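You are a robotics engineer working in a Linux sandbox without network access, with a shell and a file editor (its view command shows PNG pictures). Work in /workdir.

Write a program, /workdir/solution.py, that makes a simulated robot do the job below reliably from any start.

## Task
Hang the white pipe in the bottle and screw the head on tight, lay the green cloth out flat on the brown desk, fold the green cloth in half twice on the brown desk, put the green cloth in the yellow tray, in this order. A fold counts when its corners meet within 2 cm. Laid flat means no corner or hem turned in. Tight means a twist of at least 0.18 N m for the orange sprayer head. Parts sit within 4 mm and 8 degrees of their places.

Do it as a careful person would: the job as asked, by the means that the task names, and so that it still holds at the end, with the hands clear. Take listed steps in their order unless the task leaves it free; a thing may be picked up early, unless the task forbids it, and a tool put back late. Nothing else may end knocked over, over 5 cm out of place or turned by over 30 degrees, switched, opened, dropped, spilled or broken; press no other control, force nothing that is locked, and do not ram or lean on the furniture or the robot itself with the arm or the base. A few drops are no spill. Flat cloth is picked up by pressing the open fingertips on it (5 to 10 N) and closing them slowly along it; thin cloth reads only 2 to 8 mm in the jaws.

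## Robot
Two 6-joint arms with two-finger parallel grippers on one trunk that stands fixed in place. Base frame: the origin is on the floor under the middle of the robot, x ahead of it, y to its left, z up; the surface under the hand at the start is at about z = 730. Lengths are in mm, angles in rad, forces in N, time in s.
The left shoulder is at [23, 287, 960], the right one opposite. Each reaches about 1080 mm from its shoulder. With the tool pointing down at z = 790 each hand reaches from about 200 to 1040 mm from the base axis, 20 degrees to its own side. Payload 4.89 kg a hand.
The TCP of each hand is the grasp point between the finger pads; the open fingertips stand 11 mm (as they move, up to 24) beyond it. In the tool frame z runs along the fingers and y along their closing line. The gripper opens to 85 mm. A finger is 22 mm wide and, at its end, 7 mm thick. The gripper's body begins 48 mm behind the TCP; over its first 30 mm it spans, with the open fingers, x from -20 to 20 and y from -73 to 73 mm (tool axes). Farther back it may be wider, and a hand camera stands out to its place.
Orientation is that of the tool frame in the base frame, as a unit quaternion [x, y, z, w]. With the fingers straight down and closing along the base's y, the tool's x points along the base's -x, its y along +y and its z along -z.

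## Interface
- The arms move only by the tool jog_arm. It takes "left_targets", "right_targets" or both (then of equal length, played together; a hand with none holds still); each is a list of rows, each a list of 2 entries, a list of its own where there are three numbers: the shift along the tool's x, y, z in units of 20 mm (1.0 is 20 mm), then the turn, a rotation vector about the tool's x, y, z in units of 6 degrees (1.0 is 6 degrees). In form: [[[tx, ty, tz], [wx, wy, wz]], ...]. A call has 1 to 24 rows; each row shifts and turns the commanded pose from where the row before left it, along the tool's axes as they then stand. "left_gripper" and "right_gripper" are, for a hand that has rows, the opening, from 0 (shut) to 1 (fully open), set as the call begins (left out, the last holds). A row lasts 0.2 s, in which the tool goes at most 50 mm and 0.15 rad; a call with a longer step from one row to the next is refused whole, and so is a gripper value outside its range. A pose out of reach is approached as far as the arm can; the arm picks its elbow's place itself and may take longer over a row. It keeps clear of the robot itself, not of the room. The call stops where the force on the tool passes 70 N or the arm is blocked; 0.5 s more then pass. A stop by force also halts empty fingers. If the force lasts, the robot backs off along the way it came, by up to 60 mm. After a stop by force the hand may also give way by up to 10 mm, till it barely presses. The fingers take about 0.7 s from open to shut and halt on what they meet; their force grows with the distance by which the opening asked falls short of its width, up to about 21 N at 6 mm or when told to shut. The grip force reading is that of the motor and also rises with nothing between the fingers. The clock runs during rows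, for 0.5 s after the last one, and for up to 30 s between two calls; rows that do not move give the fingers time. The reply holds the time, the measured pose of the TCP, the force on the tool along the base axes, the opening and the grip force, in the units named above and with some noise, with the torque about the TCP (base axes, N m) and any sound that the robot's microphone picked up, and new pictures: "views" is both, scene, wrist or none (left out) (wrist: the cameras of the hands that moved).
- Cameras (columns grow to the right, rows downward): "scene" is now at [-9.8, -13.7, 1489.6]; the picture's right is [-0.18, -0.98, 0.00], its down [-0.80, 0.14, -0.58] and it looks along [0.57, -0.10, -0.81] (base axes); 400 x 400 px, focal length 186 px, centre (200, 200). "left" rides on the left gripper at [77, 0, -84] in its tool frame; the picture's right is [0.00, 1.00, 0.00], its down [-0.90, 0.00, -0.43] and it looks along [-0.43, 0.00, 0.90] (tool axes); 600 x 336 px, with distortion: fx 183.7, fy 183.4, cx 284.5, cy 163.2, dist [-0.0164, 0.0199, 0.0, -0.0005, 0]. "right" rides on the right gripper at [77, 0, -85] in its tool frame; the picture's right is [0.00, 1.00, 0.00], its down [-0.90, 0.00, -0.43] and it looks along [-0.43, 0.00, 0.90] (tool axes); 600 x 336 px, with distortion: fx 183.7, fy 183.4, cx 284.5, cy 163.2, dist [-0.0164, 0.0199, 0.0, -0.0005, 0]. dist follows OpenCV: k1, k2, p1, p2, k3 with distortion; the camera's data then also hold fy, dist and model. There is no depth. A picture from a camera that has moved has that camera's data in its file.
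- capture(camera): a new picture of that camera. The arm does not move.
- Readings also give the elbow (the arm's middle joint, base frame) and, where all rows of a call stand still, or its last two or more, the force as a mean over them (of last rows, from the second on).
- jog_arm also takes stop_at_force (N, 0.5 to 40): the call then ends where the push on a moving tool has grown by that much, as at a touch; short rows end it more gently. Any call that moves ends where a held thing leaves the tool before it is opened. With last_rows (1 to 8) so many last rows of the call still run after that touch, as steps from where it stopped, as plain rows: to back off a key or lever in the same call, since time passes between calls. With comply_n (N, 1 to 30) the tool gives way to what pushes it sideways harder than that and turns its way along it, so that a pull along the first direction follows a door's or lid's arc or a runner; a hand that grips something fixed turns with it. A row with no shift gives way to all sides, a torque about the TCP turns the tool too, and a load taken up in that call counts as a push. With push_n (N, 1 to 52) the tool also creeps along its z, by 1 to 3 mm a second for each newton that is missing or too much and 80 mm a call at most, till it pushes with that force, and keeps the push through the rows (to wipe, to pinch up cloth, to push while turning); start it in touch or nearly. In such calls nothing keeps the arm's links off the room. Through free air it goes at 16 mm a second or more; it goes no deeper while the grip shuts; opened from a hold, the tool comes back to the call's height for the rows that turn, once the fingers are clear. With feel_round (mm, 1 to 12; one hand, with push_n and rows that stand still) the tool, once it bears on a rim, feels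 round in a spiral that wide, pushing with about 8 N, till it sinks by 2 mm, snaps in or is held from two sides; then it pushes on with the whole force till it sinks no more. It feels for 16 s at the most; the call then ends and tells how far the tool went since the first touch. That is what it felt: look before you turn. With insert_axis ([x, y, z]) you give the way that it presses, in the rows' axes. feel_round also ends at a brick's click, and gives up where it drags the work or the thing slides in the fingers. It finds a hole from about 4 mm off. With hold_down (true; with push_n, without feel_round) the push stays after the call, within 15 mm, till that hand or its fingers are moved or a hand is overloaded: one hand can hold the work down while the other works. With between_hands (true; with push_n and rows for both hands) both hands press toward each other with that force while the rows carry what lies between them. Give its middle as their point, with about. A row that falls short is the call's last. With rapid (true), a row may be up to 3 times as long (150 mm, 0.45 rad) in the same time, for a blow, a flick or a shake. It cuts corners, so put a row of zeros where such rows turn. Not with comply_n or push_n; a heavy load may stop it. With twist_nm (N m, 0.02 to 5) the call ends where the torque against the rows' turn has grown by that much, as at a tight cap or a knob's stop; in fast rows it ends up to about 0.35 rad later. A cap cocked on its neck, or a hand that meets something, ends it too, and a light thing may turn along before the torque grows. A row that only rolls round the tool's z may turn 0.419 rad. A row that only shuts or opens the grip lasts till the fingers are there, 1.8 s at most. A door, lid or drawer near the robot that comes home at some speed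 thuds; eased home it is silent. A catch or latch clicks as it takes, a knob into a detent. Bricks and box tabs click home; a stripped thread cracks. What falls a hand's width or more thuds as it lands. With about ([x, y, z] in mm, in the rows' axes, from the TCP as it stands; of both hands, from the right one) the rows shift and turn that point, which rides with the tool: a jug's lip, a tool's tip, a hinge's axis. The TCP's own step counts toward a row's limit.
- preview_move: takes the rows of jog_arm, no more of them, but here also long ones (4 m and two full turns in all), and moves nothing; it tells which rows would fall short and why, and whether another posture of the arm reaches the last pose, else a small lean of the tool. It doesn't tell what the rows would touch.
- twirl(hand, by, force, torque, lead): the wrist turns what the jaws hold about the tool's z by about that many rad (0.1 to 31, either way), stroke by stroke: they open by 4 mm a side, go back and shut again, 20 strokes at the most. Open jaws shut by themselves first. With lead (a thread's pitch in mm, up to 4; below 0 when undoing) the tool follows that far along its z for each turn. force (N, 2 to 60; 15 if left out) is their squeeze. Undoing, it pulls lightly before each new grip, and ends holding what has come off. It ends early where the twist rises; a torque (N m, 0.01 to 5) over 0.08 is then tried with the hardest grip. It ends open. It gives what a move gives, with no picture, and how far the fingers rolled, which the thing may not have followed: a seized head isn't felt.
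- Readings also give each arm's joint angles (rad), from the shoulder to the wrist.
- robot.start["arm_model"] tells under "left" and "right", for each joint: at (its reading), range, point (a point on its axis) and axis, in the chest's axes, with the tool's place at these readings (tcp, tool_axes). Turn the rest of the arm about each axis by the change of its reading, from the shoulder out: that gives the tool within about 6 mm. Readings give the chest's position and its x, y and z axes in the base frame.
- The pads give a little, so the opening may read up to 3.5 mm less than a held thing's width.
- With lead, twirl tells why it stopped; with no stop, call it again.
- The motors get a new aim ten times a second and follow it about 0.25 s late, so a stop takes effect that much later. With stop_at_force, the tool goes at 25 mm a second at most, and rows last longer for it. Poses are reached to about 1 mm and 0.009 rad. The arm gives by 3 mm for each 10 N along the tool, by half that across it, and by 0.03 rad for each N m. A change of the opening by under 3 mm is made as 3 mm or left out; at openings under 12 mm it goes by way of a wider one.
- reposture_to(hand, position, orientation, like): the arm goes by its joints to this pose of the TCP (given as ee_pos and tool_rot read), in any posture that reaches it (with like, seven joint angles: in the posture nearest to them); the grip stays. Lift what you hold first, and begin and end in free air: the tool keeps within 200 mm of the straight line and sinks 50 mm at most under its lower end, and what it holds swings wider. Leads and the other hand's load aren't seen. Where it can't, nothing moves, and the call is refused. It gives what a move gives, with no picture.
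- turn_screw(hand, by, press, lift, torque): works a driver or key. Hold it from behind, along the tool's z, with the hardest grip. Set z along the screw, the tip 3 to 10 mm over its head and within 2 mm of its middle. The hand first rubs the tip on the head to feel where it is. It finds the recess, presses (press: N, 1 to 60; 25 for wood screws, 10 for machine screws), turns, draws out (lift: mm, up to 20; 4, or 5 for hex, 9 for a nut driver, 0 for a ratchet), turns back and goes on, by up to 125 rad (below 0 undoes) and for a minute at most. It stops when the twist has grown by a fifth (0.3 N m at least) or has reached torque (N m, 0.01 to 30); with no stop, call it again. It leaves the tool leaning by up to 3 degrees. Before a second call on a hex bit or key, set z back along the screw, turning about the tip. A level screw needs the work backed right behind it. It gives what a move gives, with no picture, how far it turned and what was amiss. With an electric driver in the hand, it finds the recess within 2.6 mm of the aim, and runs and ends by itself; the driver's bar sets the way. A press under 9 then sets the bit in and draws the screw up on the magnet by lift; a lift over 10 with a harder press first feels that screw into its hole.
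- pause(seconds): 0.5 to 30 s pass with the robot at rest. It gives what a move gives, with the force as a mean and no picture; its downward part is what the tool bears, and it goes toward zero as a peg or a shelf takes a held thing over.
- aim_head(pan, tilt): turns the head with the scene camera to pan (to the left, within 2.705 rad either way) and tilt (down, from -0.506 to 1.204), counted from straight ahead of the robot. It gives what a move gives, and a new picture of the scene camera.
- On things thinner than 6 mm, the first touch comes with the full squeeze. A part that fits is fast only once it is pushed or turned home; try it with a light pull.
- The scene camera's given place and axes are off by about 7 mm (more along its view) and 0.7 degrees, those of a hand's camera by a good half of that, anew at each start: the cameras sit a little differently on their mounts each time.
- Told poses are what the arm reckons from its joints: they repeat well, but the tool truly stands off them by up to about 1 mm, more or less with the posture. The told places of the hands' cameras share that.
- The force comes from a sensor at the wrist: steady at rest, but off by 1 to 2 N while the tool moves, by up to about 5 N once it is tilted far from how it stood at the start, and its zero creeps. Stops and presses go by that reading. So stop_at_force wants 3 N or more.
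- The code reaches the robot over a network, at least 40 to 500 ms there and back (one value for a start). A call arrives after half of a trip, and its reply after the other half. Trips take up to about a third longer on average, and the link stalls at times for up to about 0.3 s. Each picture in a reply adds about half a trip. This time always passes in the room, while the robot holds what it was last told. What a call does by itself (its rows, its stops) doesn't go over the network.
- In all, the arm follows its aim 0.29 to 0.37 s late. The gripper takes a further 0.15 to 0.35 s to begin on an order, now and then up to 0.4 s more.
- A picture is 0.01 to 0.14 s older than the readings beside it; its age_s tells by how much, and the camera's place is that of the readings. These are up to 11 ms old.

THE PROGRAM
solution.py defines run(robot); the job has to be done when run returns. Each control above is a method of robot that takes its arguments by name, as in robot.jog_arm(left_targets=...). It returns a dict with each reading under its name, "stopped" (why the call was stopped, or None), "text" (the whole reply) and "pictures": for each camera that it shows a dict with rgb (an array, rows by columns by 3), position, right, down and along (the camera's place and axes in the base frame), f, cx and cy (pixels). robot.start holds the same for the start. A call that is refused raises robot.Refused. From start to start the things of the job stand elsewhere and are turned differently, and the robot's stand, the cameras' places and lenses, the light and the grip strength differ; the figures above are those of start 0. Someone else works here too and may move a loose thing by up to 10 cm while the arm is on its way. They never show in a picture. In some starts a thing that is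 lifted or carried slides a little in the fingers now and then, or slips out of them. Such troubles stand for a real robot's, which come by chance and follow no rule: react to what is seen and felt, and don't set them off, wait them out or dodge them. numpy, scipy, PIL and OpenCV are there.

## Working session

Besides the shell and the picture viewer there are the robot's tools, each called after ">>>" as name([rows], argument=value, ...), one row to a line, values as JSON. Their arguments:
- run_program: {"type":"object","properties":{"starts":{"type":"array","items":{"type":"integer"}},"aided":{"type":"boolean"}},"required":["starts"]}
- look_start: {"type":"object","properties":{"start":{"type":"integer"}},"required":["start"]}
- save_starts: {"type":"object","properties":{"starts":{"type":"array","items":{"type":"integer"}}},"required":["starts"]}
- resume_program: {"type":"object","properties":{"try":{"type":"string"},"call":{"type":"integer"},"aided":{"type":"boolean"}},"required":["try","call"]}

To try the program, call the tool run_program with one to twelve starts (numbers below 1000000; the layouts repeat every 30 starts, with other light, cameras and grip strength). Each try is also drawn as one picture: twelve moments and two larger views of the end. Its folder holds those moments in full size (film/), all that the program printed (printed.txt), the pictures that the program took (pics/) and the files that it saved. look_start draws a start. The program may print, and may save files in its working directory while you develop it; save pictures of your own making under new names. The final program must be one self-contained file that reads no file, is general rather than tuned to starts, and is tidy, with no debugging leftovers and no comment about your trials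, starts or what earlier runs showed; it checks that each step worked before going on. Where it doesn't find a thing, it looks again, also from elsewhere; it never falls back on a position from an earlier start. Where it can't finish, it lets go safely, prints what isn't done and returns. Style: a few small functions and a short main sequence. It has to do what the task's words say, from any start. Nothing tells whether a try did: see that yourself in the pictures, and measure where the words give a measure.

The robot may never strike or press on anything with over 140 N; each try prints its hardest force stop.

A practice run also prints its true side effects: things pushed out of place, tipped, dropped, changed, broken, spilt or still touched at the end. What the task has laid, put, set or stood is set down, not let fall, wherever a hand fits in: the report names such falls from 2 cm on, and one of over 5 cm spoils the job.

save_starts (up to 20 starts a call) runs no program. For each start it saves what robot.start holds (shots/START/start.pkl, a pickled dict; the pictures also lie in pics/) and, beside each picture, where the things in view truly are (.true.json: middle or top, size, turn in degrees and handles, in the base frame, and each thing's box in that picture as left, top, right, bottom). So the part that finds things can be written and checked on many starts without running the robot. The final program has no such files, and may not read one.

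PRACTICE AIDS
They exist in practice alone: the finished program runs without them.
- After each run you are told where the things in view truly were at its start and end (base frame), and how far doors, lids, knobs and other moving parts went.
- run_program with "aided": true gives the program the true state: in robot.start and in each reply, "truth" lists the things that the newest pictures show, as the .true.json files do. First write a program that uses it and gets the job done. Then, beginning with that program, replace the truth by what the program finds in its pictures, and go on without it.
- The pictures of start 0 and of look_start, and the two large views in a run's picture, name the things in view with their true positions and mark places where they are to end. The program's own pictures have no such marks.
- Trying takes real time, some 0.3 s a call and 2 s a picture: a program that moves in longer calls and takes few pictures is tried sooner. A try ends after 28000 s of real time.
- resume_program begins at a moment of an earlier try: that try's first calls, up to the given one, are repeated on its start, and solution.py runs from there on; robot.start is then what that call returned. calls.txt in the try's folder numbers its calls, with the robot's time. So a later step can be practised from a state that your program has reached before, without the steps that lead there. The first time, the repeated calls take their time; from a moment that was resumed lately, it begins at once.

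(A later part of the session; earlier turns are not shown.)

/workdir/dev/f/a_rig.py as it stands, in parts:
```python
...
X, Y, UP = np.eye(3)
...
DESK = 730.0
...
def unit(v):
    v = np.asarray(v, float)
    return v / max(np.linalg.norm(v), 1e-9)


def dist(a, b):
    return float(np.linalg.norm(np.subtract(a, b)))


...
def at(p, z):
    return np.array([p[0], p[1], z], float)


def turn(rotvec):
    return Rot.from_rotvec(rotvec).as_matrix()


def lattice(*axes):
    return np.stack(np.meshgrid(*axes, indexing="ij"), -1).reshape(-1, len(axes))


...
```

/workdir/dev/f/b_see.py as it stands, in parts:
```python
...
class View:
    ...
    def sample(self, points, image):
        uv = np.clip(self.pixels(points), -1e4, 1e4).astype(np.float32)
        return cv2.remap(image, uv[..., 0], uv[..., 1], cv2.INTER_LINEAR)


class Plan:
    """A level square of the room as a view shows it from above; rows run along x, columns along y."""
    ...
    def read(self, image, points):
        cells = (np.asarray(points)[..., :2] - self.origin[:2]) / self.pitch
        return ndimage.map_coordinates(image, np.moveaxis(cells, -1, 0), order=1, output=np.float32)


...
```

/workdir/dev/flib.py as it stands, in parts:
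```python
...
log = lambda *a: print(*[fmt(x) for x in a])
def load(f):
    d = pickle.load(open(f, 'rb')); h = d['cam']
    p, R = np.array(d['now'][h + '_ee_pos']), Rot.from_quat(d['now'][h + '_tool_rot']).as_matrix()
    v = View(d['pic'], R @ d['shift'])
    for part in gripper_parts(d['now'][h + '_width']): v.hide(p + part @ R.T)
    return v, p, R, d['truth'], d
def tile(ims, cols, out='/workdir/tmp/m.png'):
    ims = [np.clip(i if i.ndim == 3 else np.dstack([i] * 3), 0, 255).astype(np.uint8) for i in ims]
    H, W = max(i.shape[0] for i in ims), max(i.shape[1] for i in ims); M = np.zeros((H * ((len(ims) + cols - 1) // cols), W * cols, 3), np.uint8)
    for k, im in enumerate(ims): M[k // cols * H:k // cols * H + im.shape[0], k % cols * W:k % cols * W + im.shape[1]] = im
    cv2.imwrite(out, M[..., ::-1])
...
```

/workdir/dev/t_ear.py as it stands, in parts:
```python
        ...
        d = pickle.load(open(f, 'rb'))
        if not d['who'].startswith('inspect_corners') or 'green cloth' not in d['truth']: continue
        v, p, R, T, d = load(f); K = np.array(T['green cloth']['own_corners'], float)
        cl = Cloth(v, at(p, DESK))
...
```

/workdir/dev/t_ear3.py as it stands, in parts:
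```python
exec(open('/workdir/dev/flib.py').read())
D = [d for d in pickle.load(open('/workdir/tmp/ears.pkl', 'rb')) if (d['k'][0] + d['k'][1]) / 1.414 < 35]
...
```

```bash
cd /workdir/dev; python3 s.py 058 b | cut -c1-420; python3 s.py 058 f | cut -c1-1500
```

```text
246: t100/2 b93/1 rim 14.10 [63.0, 1.0] t100/2 b100/1 b98/1 p100/2 p100/4 b100/1 pd28/2.5 pd29/-2.5 pd24/-0.2 seat 15.08 True b100/1 b100/1 h56/1 h100/1 h100/1 b100/2 touch 51.20 T 0.25 T 0.32 top 46.50 t78/2 t247
247: t72/0 b83/2 rim 14 [-217.0, 107.0] t76/1 b100/3 b99/3 p81/93 p97/2 p100/2 p100/5 b98/1 pd27/2.1 pd29/0.2 seat 15.81 True b99/3 b99/2 h95/1 h100/3 b100/5 touch 59.70 felt 50.70 False T 0.03 T 0.14 T 0.20 T 0.34 top 47.10 t75/0 t308
248: t81/1 b61/3 b61/130 b97/1 rim 13.90 [-130.0, 78.0] t92/1 b100/2 b100/2 p61/93 p100/0 p100/5 b100/1 pd24/1.1 seat 14.68 True b100/2 b100/2 h100/0 h100/2 b99/3 touch 50.90 T 0.28 T 0.25 T 0.39 top 47.50 t90/0 t277
249: t80/2 b94/1 rim 14 [-141.0, 118.0] t85/2 b100/2 b99/3 p100/3 p93/5 b100/1 pd30/-3.4 pd27/2.1 pd28/-0.2 seat 17.94 True b100/3 b100/3 h75/1 h100/0 b99/4 touch 66.90 b100/3 b100/3 h76/2 h100/1 b100/4 touch 51.10 T 0.21 T 0.27 T 0.21 T 0.42 top 46.10 t68/3 t321
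250: t73/1 b95/1 rim 13.90 [22.0, 116.0] t76/1 b98/2 b97/1 p100/0 p97/3 b99/1 pd29/-0.2 seat 14.78 True b100/2 b100/1 h72/1 h100/1 b100/2 touch 50.70 T 0.24 T 0.42 top 46.80 t59/1 t234
251: t82/2 b95/1 rim 14.10 [-108.0, 14.0] t87/2 b100/2 b100/1 p42/93 p100/3 p97/3 b93/1 pd27/2.5 pd29/-1.1 seat 18.03 True b100/2 b100/1 h100/2 h100/1 b100/2 touch 50.20 T 0.17 T 0.24 T 0.29 T 0.42 top 46.80 t88/1 t263
252: t96/2 b80/1 rim 14.10 [-44.0, 98.0] t91/2 b99/1 b100/1 p71/3 p44/5 p33/93 p100/5 p90/2 b100/2 pd27/5.7 pd26/-1.1 seat 19.56 True b99/1 b100/1 h84/2 h72/1 b100/1 touch 50.70 T 0.16 T 0.25 T 0.36 top 46.50 t66/2 t294
253: t95/1 b88/3 rim 13.90 [-143.0, 191.0] t93/2 b100/3 b100/2 p94/3 p92/4 b100/2 pd29/1.1 seat 15.48 True b100/4 b100/2 h89/1 h89/2 b100/3 touch 52.40 T 0.26 T 0.22 T 0.39 top 46.90 t66/2 t279
254: t89/2 b85/2 rim 14 [-257.0, -19.0] t90/2 b93/2 b95/2 p76/2 p91/4 b100/2 pd30/-4.8 pd30/0.7 seat 14.49 True b100/2 b100/2 h100/1 h100/1 b100/3 touch 59.40 felt 51.20 True T 0.38 top 46.40 t86/1 t249
255: t63/2 b89/2 rim 14 [-187.0, 90.0] t81/1 b88/3 b100/2 p35/90 p100/2 p93/3 b100/2 pd29/1.6 pd29/-0.2 seat 16.79 True b100/3 b95/2 h100/2 h100/0 b100/3 touch 50.90 T 0.11 T 0.44 top 46.40 t89/2 t252
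256: t91/3 b83/1 rim 14 [-64.0, 34.0] t91/3 b100/2 b98/2 p66/3 p74/3 p100/1 p41/55 p100/3 p95/4 b89/1 pd27/-1.6 pd27/2.1 pd28/0.7 seat 14.70 True b100/2 b98/3 h96/2 h98/1 b100/2 touch 50.90 T 0.24 T 0.30 T 0.41 top 46.30 t89/3 t265
257: t92/3 b86/1 rim 14 [-228.0, 160.0] t95/3 b100/0 b95/2 p88/3 p85/1 b100/1 pd28/1.6 pd27/-2.5 pd28/3.0 seat 14.85 True b100/0 b99/2 h83/3 h96/2 b100/1 touch 51.30 T 0.23 T 0.28 T 0.34 top 46.20 t66/3 t295
246: |#233 p2.7,2.7 S282 F0 3/16 F1 3/21 [137x309 g11] over16 22/-9 16/11 err 3,-2 3,0 s 22/-9 16/11 > 25/1 14/14 w2.3 bite16 arc max20 5/-6/2 1/-3/1 -2/3/19 -4/6/5 t34 F2 max11 4/-3/3 0/-1/1 -2/1/12 -2/3/4 t17 P max8 3/-2/3 0/0/1 -2/0/8 0/1/4 t14 [139x128 g7] 87:2/-3 83:133/-4 K6/-3 moved max8 t14 over-287 h3.12 0,5 run11 moved max13 t14 over25 h1.11 5,-2 t73/2 rim 14.10 [-63.0, 249.0] t76/2 moved max13 t14 over25 h1.09 5,-1 s 30/-8 27/-10 28/3 25/-4 > 31/16 28/13 26/18 26/16 w4.2 slant0 air max6 t454 down max7 t58 T max11 -2/0/12 0/-4/13 0/3/5 2/2/11 t37 [138x131 g24] AGAIN forced#306
247: |#212 p2.9,2.9 S282 F0 2/8 F1 8/8 [137x311 g16] over18 21/-8 20/0 err 2,-1 -2,-2 s 21/-8 20/0 > 23/0 20/2 w2.3 bite16 arc max25 2/-4/8 2/-2/1 -4/2/25 0/4/17 t32 F2 max8 1/-2/3 1/0/1 -2/0/9 0/1/8 t15 P max7 1/-2/4 1/0/1 -2/0/8 0/1/7 t15 [139x127 g7] 87:4/0 81:135/-1 K8/0 moved max7 t15 over-285 h3.12 -2,5 run9 moved max15 t14 over25 h1.08 4,-1 t81/1 rim 14 [11.0, 245.0] t85/1 moved max15 t14 over24 h1.07 4,-3 s 30/0 25/-10 27/5 27/4 > 29/14 26/12 26/16 26/15 w4.0 slant0 air max6 t451 down max5 t58 T max9 0/0/8 3/1/13 -1/-2/5 -2/1/7 t23 [126x137 g8] t89/1 rim 14 [209.0, -360.0] t75/1 END max9 t23 t709
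248: |#233 p2.7,2.7 S282 F0 4/5 F1 5/11 [140x311 g19] over14 15/-11 18/0 err 4,-1 0,-1 s 15/-11 18/0 > 20/-5 18/1 w2.4 bite15 arc max33 6/-2/8 3/0/1 -11/-2/31 2/4/19 t32 F2 max18 3/0/7 0/2/1 -4/-1/18 0/0/10 t18 P max16 3/0/6 0/2/1 -4/-2/16 0/0/9 t16 [138x127 g7] 86:5/-6 84:134/-3 K8/-3 moved max16 t16 over-285 h3.10 -3,5 run10 moved max25 t16 over25 h1.07 9,-3 t90/1 rim 13.90 [10.0, 247.0] t90/0 moved max25 t16 over25 h1.06 8,-2 s 31/4 25/-8 29/16 29/9 > 29/16 26/13 26/24 27/19 w4.1 slant0 air max5 t452 down max7 t60 T max22 -4/3/9 1/7/19 1/-9/5 1/-2/7 t25 [128x138 g19] t90/0 rim 13.90 [121.0, -330.0] t85/1 END max22 t25 t737
249: |#253 p2.4,3.2 S282 F0 5/5 F1 2/7 [140x318 g15] over16 21/-4 17/1 err 0,-4 1,-6 s 21/-4 17/1 > 22/1 17/1 w2.4 bite8 arc max25 -9/-4/3 -9/-2/1 9/4/17 9/1/13 t31 F2 max21 -9/-2/3 -9/-1/1 10/4/5 8/0/5 t24 P max20 -9/-2/3 -9/0/1 10/3/4 8/0/4 t25 [141x127 g8] 87:-9/0 83:121/-6 K-4/-2 moved max20 t25 over-305 h3.14 -1,-6 run29 moved max20 t26 over13 h1.21 -5,1 run16 moved max19 t25 over14 h1.23 -4,1 run15 moved max19 t25 over17 h1.25 -4,1 run12 moved max20 t25 over21 h1.25 -4,2 t66/2 rim 13.60 [-67.0, 250.0] t74/2 moved max20 t25 over19 h1.25 -4,1 run10 moved max20 t25 over21 h1.27 -4,2 s 18/0 15/-1 19/4 22/4 > 17/8 15/6 19/11 22/12 w2.8 slant0 air max25 t441 down max24 t51 T max30 -3/-11/13 0/-15/13 5/13/7 -1/12/7 t28 [139x157 g7] AGAIN the cloth did not land neatly in the tray#355
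250: |#371 p3.1,2.9 S268 F0 3/30 F1 3/29 [138x308 g16] over20 14/-21 -1/3 err -6,7 -2,2 s 14/-21 -1/3 > 24/-9 -3/5 w2.4 bite23 arc max39 14/-6/2 11/-3/1 -6/0/29 -19/10/13 t34 F2 max38 12/-6/2 9/-3/1 0/-1/20 -20/11/12 t22 P max37 11/-7/2 9/-4/1 0/0/19 -19/12/10 t19 [140x134 g11] 84:7/2 82:137/-2 K1/7 moved max37 t19 over-285 h-3.12 0,-9 run12 moved max40 t17 over27 h1.09 -11,7 t58/1 rim 13.90 [-66.0, 249.0] t71/1 moved max40 t17 over27 h1.07 -10,7 s 32/-13 15/-22 26/18 4/9 > 31/22 15/9 16/38 -1/18 w3.6 slant0 air max39 t447 down max40 t54 T max48 5/9/27 17/-3/32 -17/16/5 -5/-22/7 t41 [157x133 g10] AGAIN the cloth did not land neatly in the tray#445 |#751 p2.4,2.9 S267 F0 6/30 F1 6/29 [137x301 g18] over14 7/-27 4/0 err -10,3 0,0 s 2/-27 3/0 > 20/-18 3/2 w1.9 bite25 arc max100 39/-8/2 33/-9/1 -61/-6/8 -11/25/18 t45 F2 max99 33/-5/2 27/-5/1 -65/-2/8 5/13/23 t42 P max100 34/-5/3 28/-5/1 -65/-2/8 2/12/19 t42 [142x144 g13] 79:146/-10 59:141/118 K2/-1 moved max100 t42 over-281 h3.14 -9,-9 run6 moved max99 t42 over23 h1.11 -6,9 t60/0 rim 13.90 [-3.0, 249.0] t72/0 moved max99 t42 over21 h1.11 -8,7 s 24/-9 21/-8 -23/8 -4/20 > 26/13 22/10 -23/8 -6/21 w2.4 slant0 air max304 t448 down max230 t84 T max250 -6/114/12 -10/99/19 35/-129/52 -17/-83/51 t82 [125x254 g51] AGAIN the cloth did not land neatly in the tray#825
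251: |#232 p2.9,2.4 S282 F0 2/5 F1 5/6 [139x313 g18] over18 19/-11 21/-5 err 5,0 -2,0 s 19/-11 21/-5 > 24/-1 23/0 w2.4 bite15 arc max28 3/-3/7 2/0/3 -7/1/30 1/2/20 t34 F2 max11 1/-1/2 0/1/1 -2/0/12 1/0/11 t15 P max10 1/-2/2 0/2/1 -1/0/11 1/0/10 t14 [138x128 g9] 89:5/-1 83:135/0 K8/2 moved max10 t14 over-285 h3.11 0,4 run14 moved max16 t14 over27 h1.07 7,-1 t88/2 rim 14.10 [12.0, 248.0] t90/1 moved max16 t14 over27 h1.08 7,-1 s 31/-5 26/-8 29/8 31/7 > 30/17 26/14 27/22 28/21 w4.0 slant0 air max4 t450 down max4 t57 T max10 0/0/8 -2/3/12 3/-1/5 0/-2/6 t19 [136x129 g11] t90/1 rim 14.10 [102.0, -265.0] t89/1 END max9 t19 t706
252: |#393 p2.7,2.3 S282 F0 13/32 F1 13/35 [140x316 g18] over16 18/-9 -3/15 err -5,-1 -3,-4 s 18/-9 -3/15 > 22/-2 -4/16 w2.3 bite10 arc max38 10/-5/4 4/-6/1 -6/-4/38 -8/16/10 t38 F2 max33 8/-6/3 2/-5/1 0/-3/31 -9/16/5 t31 P max30 7/-6/3 0/-6/1 1/-4/23 -10/17/5 t23 [136x126 g7] 89:5/-3 81:135/0 K9/0 moved max30 t23 over-289 h3.10 -8,0 run17 moved max30 t21 over25 h1.07 4,5 t66/2 rim 14.10 [-55.0, 249.0] t66/1 moved max30 t21 over24 h1.06 2,4 s 29/-2 24/-8 26/21 1/4 > 28/15 25/12 21/32 0/9 w4.4 slant-0.02 air max29 t448 down max29 t57 T max25 8/1/14 0/2/20 5/6/5 -12/-9/12 t20 [134x135 g15] t66/1 rim 14.10 [99.0, -349.0] t81/1 END max25 t20 t1212
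253: |#214 p2.4,2.4 S282 F0 4/5 F1 3/3 [137x311 g8] over16 23/-2 21/-2 err -1,-4 -1,-3 s 23/-2 21/-2 > 24/2 21/1 w2.4 bite12 arc max20 0/-6/2 0/-2/1 -1/5/19 3/2/18 t31 F2 max8 -1/-3/2 -1/0/1 0/2/8 4/0/5 t14 P max7 -1/-3/3 -1/0/1 0/2/7 4/0/4 t14 [140x128 g8] 86:2/1 82:133/1 K5/0 moved max7 t14 over-291 h3.12 -1,2 run16 moved max15 t14 over23 h1.09 1,-4 t66/2 rim 13.90 [-57.0, 253.0] t66/1 moved max15 t14 over24 h1.10 1,-3 s 29/-8 25/-11 27/4 30/1 > 30/14 26/11 26/17 29/16 w4.4 slant0 air max6 t451 down max6 t56 T max10 0/1/11 -4/-1/12 0/1/5 4/0/6 t31 [134x135 g19] t66/2 rim 13.90 [196.0, -439.0] t92/1 END max10 t31 t739
254: |#235 p2.9,2.9 S282 F0 5/22 F1 5/23 [139x311 g11] over18 20/-8 3/2 err -5,5 -5,0 s 20/-8 3/2 > 22/-1 4/2 w2.5 bite14 arc max30 8/-6/7 6/-3/5 -4/-1/33 -10/10/22 t33 F2 max23 5/-5/4 3/-2/2 1/-3/18 -10/10/11 t18 P max23 5/-5/3 3/-2/1 2/-3/17 -10/10/10 t17 [138x130 g9] 88:4/0 80:135/0 K7/0 moved max23 t17 over-288 h3.14 -7,1 run11 moved max23 t17 over27 h1.04 3,2 t84/1 rim 14 [7.0, 249.0] t86/2 moved max23 t17 over28 h1.05 3,3 s 32/0 28/-4 29/17 12/10 > 31/15 28/12 25/27 10/16 w4.3 slant0 air max22 t447 down max23 t57 T max21 3/-3/13 0/-2/15 7/-1/5 -11/7/7 t20 [142x129 g8] t85/2 rim 14 [248.0, -232.0] t81/2 END max20 t20 t679
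255: |#259 p2.4,2.4 S282 F0 3/10 F1 3/12 [140x314 g11] over16 21/-7 20/5 err -2,-6 -5,0 s 21/-7 20/5 > 23/-2 19/7 w2.4 bite13 arc max28 2/-5/2 1/-2/1 -4/5/27 0/2/15 t34 F2 max11 1/-3/2 0/-1/1 -2/1/11 0/2/5 t17 P max9 1/-2/2 0/0/1 -2/1/9 1/2/5 t15 [138x128 g7] 87:4/2 83:134/3 K7/3 moved max9 t15 over-289 h3.12 -2,3 run15 moved max15 t14 over25 h1.10 4,-2 t89/2 rim 14 [11.0, 248.0] t90/3 moved max15 t14 over25 h1.08 6,-2 s 31/-5 28/-5 26/9 27/3 > 31/15 28/13 25/19 26/16 w4.1 slant0 air max7 t449 down max7 t58 T max8 0/-1/11 0/2/13 1/0/5 -2/-1/11 t51 [133x132 g29] AGAIN the cloth did not land neatly in the tray#332 |#701 p3.2,2.7 S282 F0 4/9 F1 4/8 [140x316 g17] over16 20/4 19/1 err 0,-5 0,-6 s 20/4 19/1 > 20/5 19/3 w2.4 bite10 arc max40 9/-3/19 -18/2/32 7/0/1 0/1/3 t32 F2 max20 5/-1/20 -6/0/19 3/0/1 -2/0/3 t25 P max14 4/-3/11 -5/2/13 2/2/1 -1/-1/1 t25 [140x132 g13] 81:6/-6 78:136/-7 K1/-11 moved max14 t25 over-297 h3.14 -8,-2 run14 moved max14 t25 over21 h1.13 0,1 t89/2 rim 14 [4.0, 249.0] t90/3 moved max14 t25 over21 h1.13 1,1 s 26/12 15/13 19/1 20/1 > 23/19 13/17 18/10 20/10 w3.5 slant0 air max11 t441 down max11 t48 T max10 0/-5/10 -1/1/5 0/2/15 0/2/14 t44 [146x129 g22] t90/3 rim 14 [181.0, -339.0] t80/2 END max10 t43 t1817
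256: |#215 p2.8,2.8 S282 F0 3/5 F1 4/12 [140x314 g19] over18 13/-10 20/-1 err 0,1 0,0 s 13/-10 20/-1 > 18/-1 20/0 w2.4 bite13 arc max22 2/-5/3 1/0/1 -7/2/21 2/3/14 t30 F2 max11 1/-3/2 0/0/1 -4/1/11 1/0/10 t15 P max10 1/-3/2 0/1/1 -4/1/10 2/0/9 t15 [138x128 g9] 87:4/-1 82:135/-2 K7/1 moved max10 t15 over-288 h3.10 0,6 run18 moved max17 t14 over22 h1.09 -4,-6 t89/2 rim 14 [-11.0, 250.0] t83/2 moved max17 t14 over24 h1.09 5,-4 s 31/-8 27/-9 26/8 31/7 > 32/15 28/13 23/21 29/20 w4.4 slant0 air max9 t451 down max11 t59 T max5 1/0/8 -1/0/10 -1/1/5 2/-1/7 t29 [132x139 g17] t88/2 rim 14 [77.0, -283.0] t82/2 END max5 t29 t622
257: |#222 p2.7,2.3 S282 F0 6/14 F1 12/14 [140x312 g10] over16 19/-10 18/2 err 2,-1 -3,-4 s 19/-10 18/2 > 23/0 18/5 w2.3 bite12 arc max25 1/-4/12 0/-1/1 -4/0/26 2/5/16 t31 F2 max14 0/-4/7 0/0/1 0/1/15 1/3/10 t15 P max12 0/-4/5 0/0/1 0/0/13 1/2/7 t14 [140x128 g6] 89:3/1 83:133/2 K6/0 moved max12 t14 over-290 h3.12 -3,2 run13 moved max22 t14 over27 h1.08 4,0 t65/3 rim 14 [-41.0, 248.0] t63/2 moved max22 t14 over26 h1.07 4,0 s 31/4 22/-9 27/13 26/6 > 28/17 24/11 24/22 23/18 w4.3 slant0 air max6 t450 down max6 t54 T max17 1/3/11 -5/-2/20 2/2/5 2/-2/7 t31 [130x136 g10] AGAIN forced#295 |#569 p2.3,2.3 S265 F0 14/42 F1 26/42 [138x312 g16] over18 12/-15 19/11 err 0,3 3,-1 s 12/-15 19/11 > 19/-9 17/14 w2.3 bite15 arc max43 -6/-9/30 10/3/4 12/-13/2 -17/19/2 t31 F2 max44 0/-6/27 8/-1/3 10/-12/1 -20/19/2 t27 P max45 2/-5/23 7/-5/3 10/-11/1 -20/21/2 t23 [138x127 g8] 87:4/-8 84:134/-9 K8/-7 moved max45 t23 over-286 h-3.14 -5,3 run6 moved max43 t21 over23 h1.08 2,8 t66/3 rim 14 [2.0, 251.0] t62/3 moved max43 t21 over24 h1.07 3,9 s 23/21 22/-1 28/-7 -13/3 > 20/26 24/13 29/13 -13/2 w3.5 slant0 air max237 t453 down max206 t78 T max223 45/29/5 52/17/14 53/20/20 -150/-66/51 t70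 [242x140 g73] AGAIN the cloth did not land neatly in the tray#643
```

```bash
cd /workdir/dev; python3 s.py 058 c | sed -E 's/\|#.*//' | cut -c1-1700; python3 hist.py 058 | sed 's/FOLD.*//' | grep -v '^$' | cut -c1-700
```

```text
246: 132 edge 0 clean p2.3 hk1/7 hem p2.7 S312 B1 p2.3 S285 [262x314 g33 a84] o89 [277x310 g34 a90] o96 p2.3 p1.5 S280 [272x310 g25 a91] o99 [276x313 g14 a94] o100 fits 75 81 82 76 sides 282 280 307 305 true 267 273 308 309 399 420 z 13 1 1 7 fits 80 83 84 83 sides 282 280 308 309 true 268 273 309 312 403 420 z 13 1 1 4 
247: 138 edge -1 clean p2.3 hem p2.9 S323 B1 p3.2 S270 [268x303 g12 a89] o95 [274x306 g12 a92] o97 fits 77 87 71 86 sides 281 280 302 307 true 272 271 300 307 410 404 z 1 1 14 4 fits 82 86 78 86 sides 280 280 307 311 true 274 273 307 311 414 411 z 1 1 7 3 
248: 132 edge -2 clean p2.7 hk1/6 hem p2.4 S331 B1 p2.4 S285 [271x312 g20 a90] o96 [275x314 g20 a91] o98 p2.7 p2.0 S280 [268x311 g21 a89] o96 [275x312 g14 a93] o100 fits 80 80 84 65 sides 284 282 310 289 true 272 273 314 303 408 415 z 1 9 2 9 fits 81 82 83 74 sides 282 280 310 306 true 274 275 313 308 412 418 z 1 5 2 8 
249: 161 edge -2 clean p2.8 hem p2.4 S335 hem p3.2 S318 B1 p2.4 S270 [266x314 g10 a91] o95 [274x310 g10 a93] o98 fits 69 86 79 77 sides 283 284 309 312 true 271 273 309 307 406 415 z 1 1 1 13 fits 80 87 81 83 sides 283 282 311 314 true 275 274 310 312 414 415 z 1 1 1 9 
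250: 122 edge 1 unclean unclean p4.3 B1 p2.4 S294 B1 p2.4 S301 hem B1 p2.4 S276 [209x312 g84 a51] o56 [209x312 g84 a51] o56 p9.6 p2.9 S280 [224x307 g86 a55] o59 [224x307 g86 a55] o59 p3.6 REACH#231 MEET#231 p10.8 REACH#236 MEET#236 S187 [282x274 g42 a81] o87 [282x274 g42 a81] o87 p2.4 p2.9 S242 [286x283 g43 a83] o87 [286x283 g43 a83] o87 unclean unclean p2.9 hk1/8 hem p2.4 S284 B1 p2.4 S236 [274x308 g28 a92] o96 [276x309 g22 a92] o96 fits 41 84 82 68 sides 283 283 285 297 true 262 266 277 301 362 419 z 1 1 1 23 p2.9 p2.4 S280 [268x307 g27 a86] o92 [276x310 g21 a93] o98 fits 57 58 85 57 sides 265 280 290 296 true 256 264 286 287 359 413 z 1 6 1 24 fits 69 71 84 73 sides 280 281 294 297 true 258 269 288 300 373 416 z 1 2 1 21 
251: 131 edge 0 clean p2.9 hk1/8 hem p2.4 S336 B1 p2.4 S279 [270x311 g16 a90] o97 [276x309 g18 a92] o97 p2.4 p2.9 S280 [272x310 g17 a92] o99 [276x312 g14 a93] o100 fits 80 70 81 64 sides 281 284 315 303 true 272 266 316 308 408 415 z 1 1 5 2 fits 84 77 81 78 sides 281 283 315 308 true 275 271 317 311 413 418 z 1 1 4 2 
252: 135 edge 0 unclean unclean p3.6 hem B1 p4.0 S299 hem B1 p4.0 S256 [155x300 g79 a33] o37 [155x300 g79 a33] o37 unclean unclean p3.6 hem p3.6 S265 B1 p2.7 S229 [258x279 g44 a68] o73 [258x279 g44 a68] o73 clean p11.1 hem p3.1 S309 B1 p2.1 S246 [246x302 g35 a76] o82 [246x302 g35 a76] o82 p2.3 p3.1 S270 [272x308 g24 a90] o98 [274x308 g24 a91] o99 p3.1 p1.7 S280 [229x316 g27 a72] o78 [229x316 g27 a72] o78 p2.3 p2.3 S270 [270x308 g21 a89] o95 [274x308 g25 a91] o99 fits 47 84 54 84 sides 264 279 309 309 true 249 268 287 310 373 415 z 11 6 16 3 fits 51 84 71 85 sides 262 280 311 312 true 253 273 294 314 384 419 z 14 6 5 3 
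253: 122 edge 1 clean p2.4 hem p2.4 S341 hk0/9 hem p2.4 S353 B0 p2.7 S227 [310x272 g13 a92] o98 [313x274 g10 a94] o100 fits 74 82 83 86 sides 279 282 311 313 true 271 274 314 316 418 415 z 1 1 1 3 fits 78 83 83 85 sides 280 283 309 312 true 275 275 314 315 420 415 z 1 1 1 3 
254: 127 edge 0 unclean clean p10.8 hk1/13 hem p2.5 S318 B1 p2.5 S281 [268x308 g22 a86] o92 [276x310 g20 a92] o97 p3.2 p2.5 S280 [272x312 g15 a93] o99 [274x311 g15 a94] o100 fits 74 74 88 78 sides 282 281 314 312 true 258 272 299 314 392 418 z 1 6 3 5 fits 77 82 88 81 sides 283 281 316 314 true 260 274 300 316 394 420 z 1 5 3 2 
255: 129 edge -2 clean p11.9 hem p4.9 S299 B1 p2.4 S281 [125x318 g55 a34] o38 [125x318 g55 a34] o38 clean SLIP#195 p3.2 B1 p11.6 S266 [221x309 g22 a73] o78 [221x309 g22 a73] o78 p2.4 p2.7 S280 [271x310 g17 a92] o97 [274x312 g13 a93] o100 fits 79 81 84 71 sides 280 280 316 308 true 265 272 310 308 406 413 z 11 2 1 4 fits 85 78 86 76 sides 279 279 315 312 true 270 273 314 313 413 417 z 8 1 1 1 
256: 143 edge 0 clean p2.4 hk1/8 hem p2.4 S334 B1 p2.4 S283 [263x314 g18 a88] o93 [274x312 g15 a93] o97 fits 75 86 75 86 sides 281 281 307 311 true 269 273 313 309 414 410 z 2 2 1 4 fits 82 86 81 86 sides 279 281 311 314 true 271 274 315 312 418 412 z 1 2 1 3 
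257: 131 edge 0 clean p2.7 hk1/7 hem p3.1 S282 B1 p2.3 S275 [268x302 g63 a79] o84 [268x302 g63 a79] o84 p2.7 p2.7 S280 [273x310 g18 a91] o97 [276x308 g12 a93] o100 fits 79 65 85 73 sides 280 285 312 301 true 266 270 311 297 398 412 z 1 7 9 15 fits 81 79 85 79 sides 279 282 314 309 true 270 275 315 311 410 420 z 1 3 8 12 
246 l3(22):2.3 r1(72):2.7 S r0(27):2.3 S {g34 d409/367 z1,14,1,1} l2(23):2.3 r1(17):1.5 S {g25 d419/389 z1,5,1,13} {g14 d420/399 z1,7,1,13} 
247 l3(23):2.3 r1(57):2.9 S r0(25):3.2 S {g12 d388/395 z24,4,1,2} {g12 d404/410 z14,4,1,1} 
248 l3(26):2.7 r1(70):2.4 S r0(25):2.4 S {g20 d408/384 z4,23,3,2} {g20 d410/390 z3,23,3,1} l2(30):2.7 r1(5):2.0 S {g21 d412/398 z1,8,9,1} {g14 d415/408 z2,9,9,1} 
249 l3(26):2.8 r1(56):2.4 S r1(52):3.2 S r0(4):2.4 S {g10 d404/395 z1,14,1,1} {g10 d415/406 z1,13,1,1} 
250 l3(29):4.3 r1(69):2.4 S r0(83):2.4 S r1(41):2.4 S l3(24):9.6 r1(26):2.9 S l3(13):3.6 r2(26):10.8 S l0(22):2.4 r1(15):2.9 S l3(22):2.9 r1(71):2.4 S r0(23):2.4 S {g28 d418/345 z1,23,1,1} {g22 d419/361 z1,23,1,1} l2(27):2.9 r1(17):2.4 S {g21 d413/358 z1,24,6,1} 
251 l3(23):2.9 r1(71):2.4 S r0(26):2.4 S {g16 d402/406 z9,7,3,1} {g18 d406/412 z8,7,3,1} l2(25):2.4 r1(19):2.9 S {g17 d413/404 z5,3,2,1} {g14 d415/408 z5,2,1,1} 
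252 l3(23):3.6 r1(25):4.0 S r1(34):4.0 S l3(22):3.6 r1(44):3.6 S r0(24):2.7 S l2(22):11.1 r1(32):3.1 S r1(23):2.1 S l3(7):2.3 r0(25):3.1 S {g24 d412/368 z7,12,1,1} {g24 d415/374 z9,11,1,1} l2(23):3.1 r1(24):1.7 S l3(5):2.3 r0(23):2.3 S {g21 d408/366 z24,3,5,14} {g25 d415/373 z16,3,6,11} 
253 l3(25):2.4 r1(52):2.4 S r1(66):2.4 S r2(24):2.7 S {g13 d410/411 z1,3,1,1} {g10 d415/418 z1,3,1,1} 
254 l3(15):10.8 r1(69):2.5 S r0(24):2.5 S {g20 d405/385 z10,4,2,1} l2(24):3.2 r1(26):2.5 S {g15 d415/386 z1,5,8,1} {g15 d418/392 z3,5,6,1} 
255 l3(36):11.9 r1(45):4.9 S r1(23):2.4 S l3(33):3.2 r0(36):11.6 S l2(28):2.4 r1(28):2.7 S {g17 d410/399 z1,1,6,11} {g13 d413/405 z1,4,2,11} 
256 l3(25):2.4 r1(69):2.4 S r0(24):2.4 S {g18 d404/404 z1,4,2,2} {g15 d410/414 z1,4,2,2} 
257 l3(25):2.7 r1(69):3.1 S r0(21):2.3 S l2(25):2.7 r1(18):2.7 S {g18 d405/392 z10,15,10,1} {g12 d412/398 z9,15,7,1} 
```

```bash
cd /workdir/dev; cat > t_ear4.py <<'E'
exec(open('/workdir/dev/flib.py').read())
ims = []
for run, s in [a.split('/') for a in sys.argv[1:]]:
    L = open(f'/workdir/runs/{run}_start{s}/log.txt').read().split('! |')[0]
    import re
    ns = [int(n) for n in re.findall(r'#(\d+) capture \w+ inspect', L)][-4:]
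    for pair in (ns[:2], ns[2:]):
        row = {}
        for n in pair:
            v, p, R, T, d = load(f'/workdir/runs/{run}_start{s}/c{n:03d}.pkl'); K = np.array(T['green cloth']['own_corners'], float); m = K.mean(0)
            for i, k in enumerate(K):
                if dist(k[:2], p[:2]) < 210:
                    e = unit(at(m - k, 0)); a, b = turn(UP * np.pi / 4) @ e, turn(-UP * np.pi / 4) @ e
                    g = lattice(np.arange(-35, 60, .55), np.arange(-35, 60, .55)).reshape(173, 173, 2)
                    im = v.sample(at(k, DESK + 2) + g[..., :1] * a + g[..., 1:] * b, v.rgb).astype(np.float32)
                    im = np.ascontiguousarray(np.clip(im * 115 / np.median(im), 0, 255).astype(np.uint8)); cv2.circle(im, (63, 63), 2, (255, 0, 0), -1)
                    cv2.putText(im, '%s c%d z%d d%d' % (s, i, k[2] - DESK, dist(k[:2], K[(i + 2) % 4][:2])), (2, 10), 0, .4, (255, 255, 255)); row[i] = im
        ims += [row.get(i, np.zeros((173, 173, 3))) for i in range(4)]
tile(ims, 8)
E
python3 t_ear4.py 058/246 058/250 058/252 058/254 051/243 050/228 050/225
```

```text
(no output)
```

View /workdir/tmp/m.png

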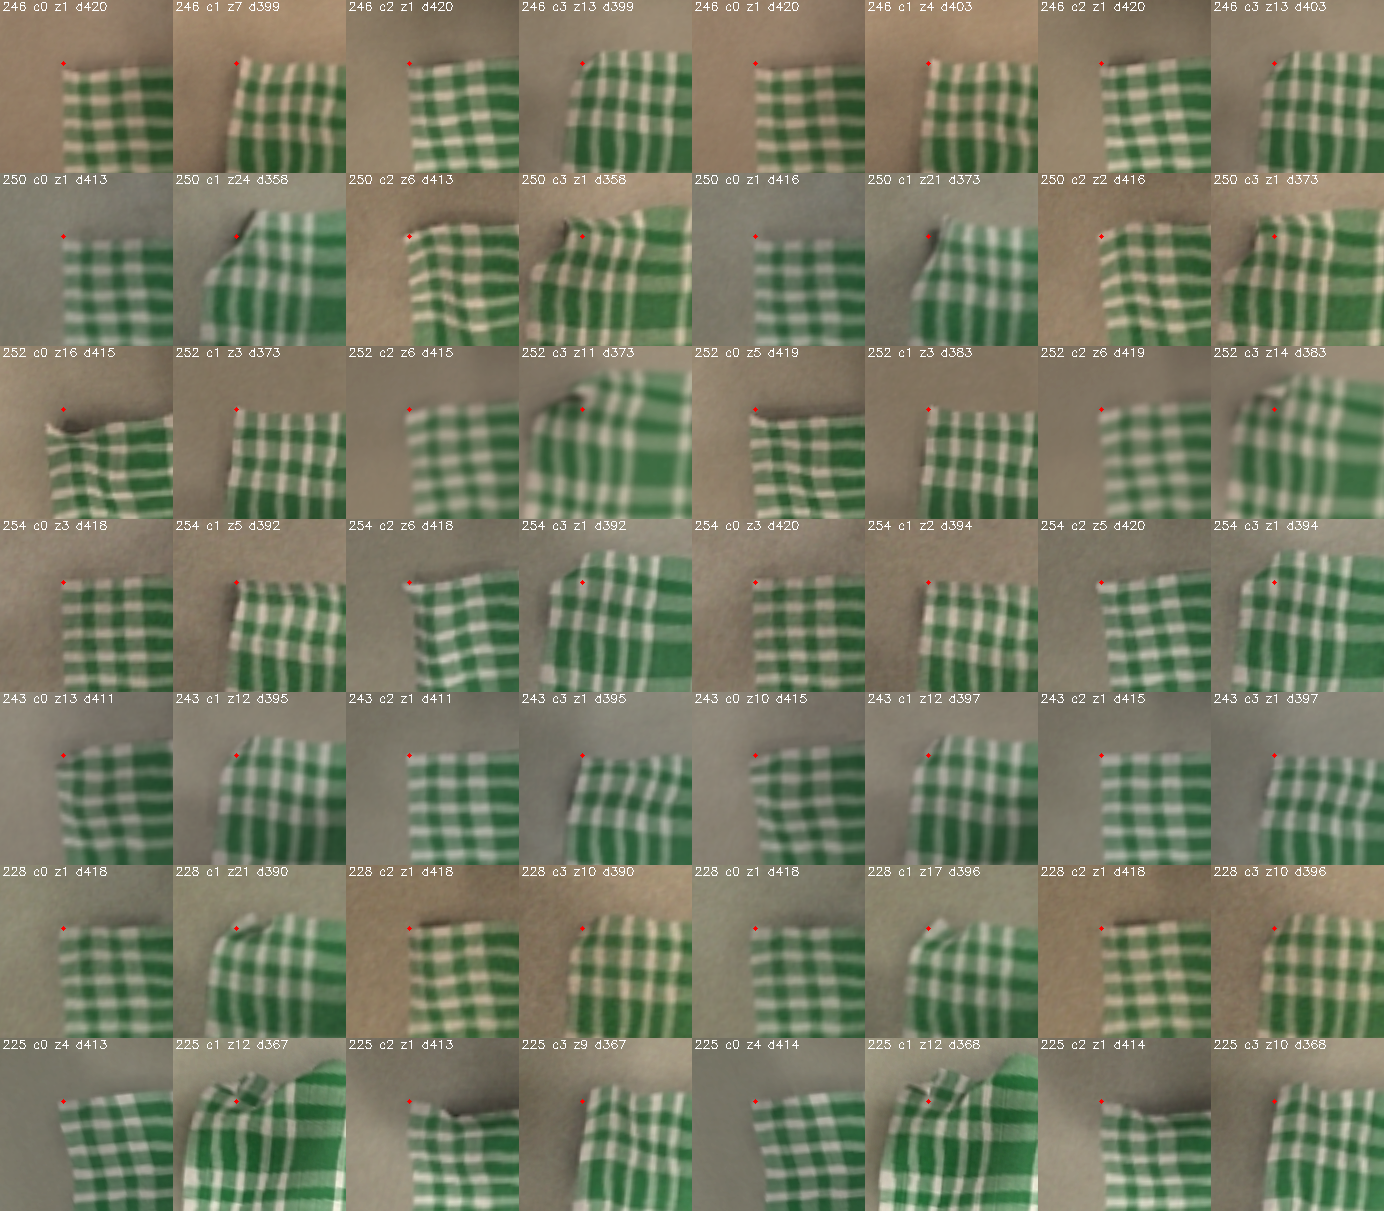

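```bash
cd /workdir/dev; cat > t_tip2.py <<'E'
exec(open('/workdir/dev/flib.py').read())
import re
ims = []
for run, s in [a.split('/') for a in sys.argv[1:]]:
    L = open(f'/workdir/runs/{run}_start{s}/log.txt').read().split('pinch<')[0]
    ns = [int(n) for n in re.findall(r'#(\d+) capture left survey<find_cloth', L)][-1:] + [int(n) for n in re.findall(r'#(\d+) capture left survey<take_tip', L)]
    drags = [json.loads(x) for x in re.findall(r'touch_down<drag<take_tip \{.stop_at_force.: 4\} l (\[.*?\])', L)]
    row = []
    for j, n in enumerate(ns):
        v, p, R, T, d = load(f'/workdir/runs/{run}_start{s}/c{n:03d}.pkl'); K = np.array(T['green cloth']['own_corners'], float)
        if j == 0: c = at(K[3], DESK) + [0, -20, 0]
        P = Plan(v, c, 120, DESK + 2, 1.); im = P.rgb[::-1, ::-1]; im = np.ascontiguousarray(np.clip(im * 115 / np.median(im), 0, 255).astype(np.uint8))
        px = lambda q: (int(120 - (q[1] - c[1])), int(120 - (q[0] - c[0])))
        for i, k in enumerate(K): cv2.circle(im, px(k), 2, (255, 0, 0), -1); cv2.putText(im, '%d z%d' % (i, k[2] - DESK), px(k), 0, .35, (255, 255, 0))
        if j < len(drags): cv2.circle(im, px(drags[j]), 8, (0, 0, 255), 1)
        cv2.putText(im, '%s/%d' % (s, n), (2, 10), 0, .4, (255, 255, 255)); row.append(im)
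    ims += row + [np.zeros((241, 241, 3))] * (3 - len(row))
tile(ims, 6)
E
python3 t_tip2.py 058/250 058/252 058/254 058/255 058/246 058/247 058/248 058/251
```

```text
(no output)
```

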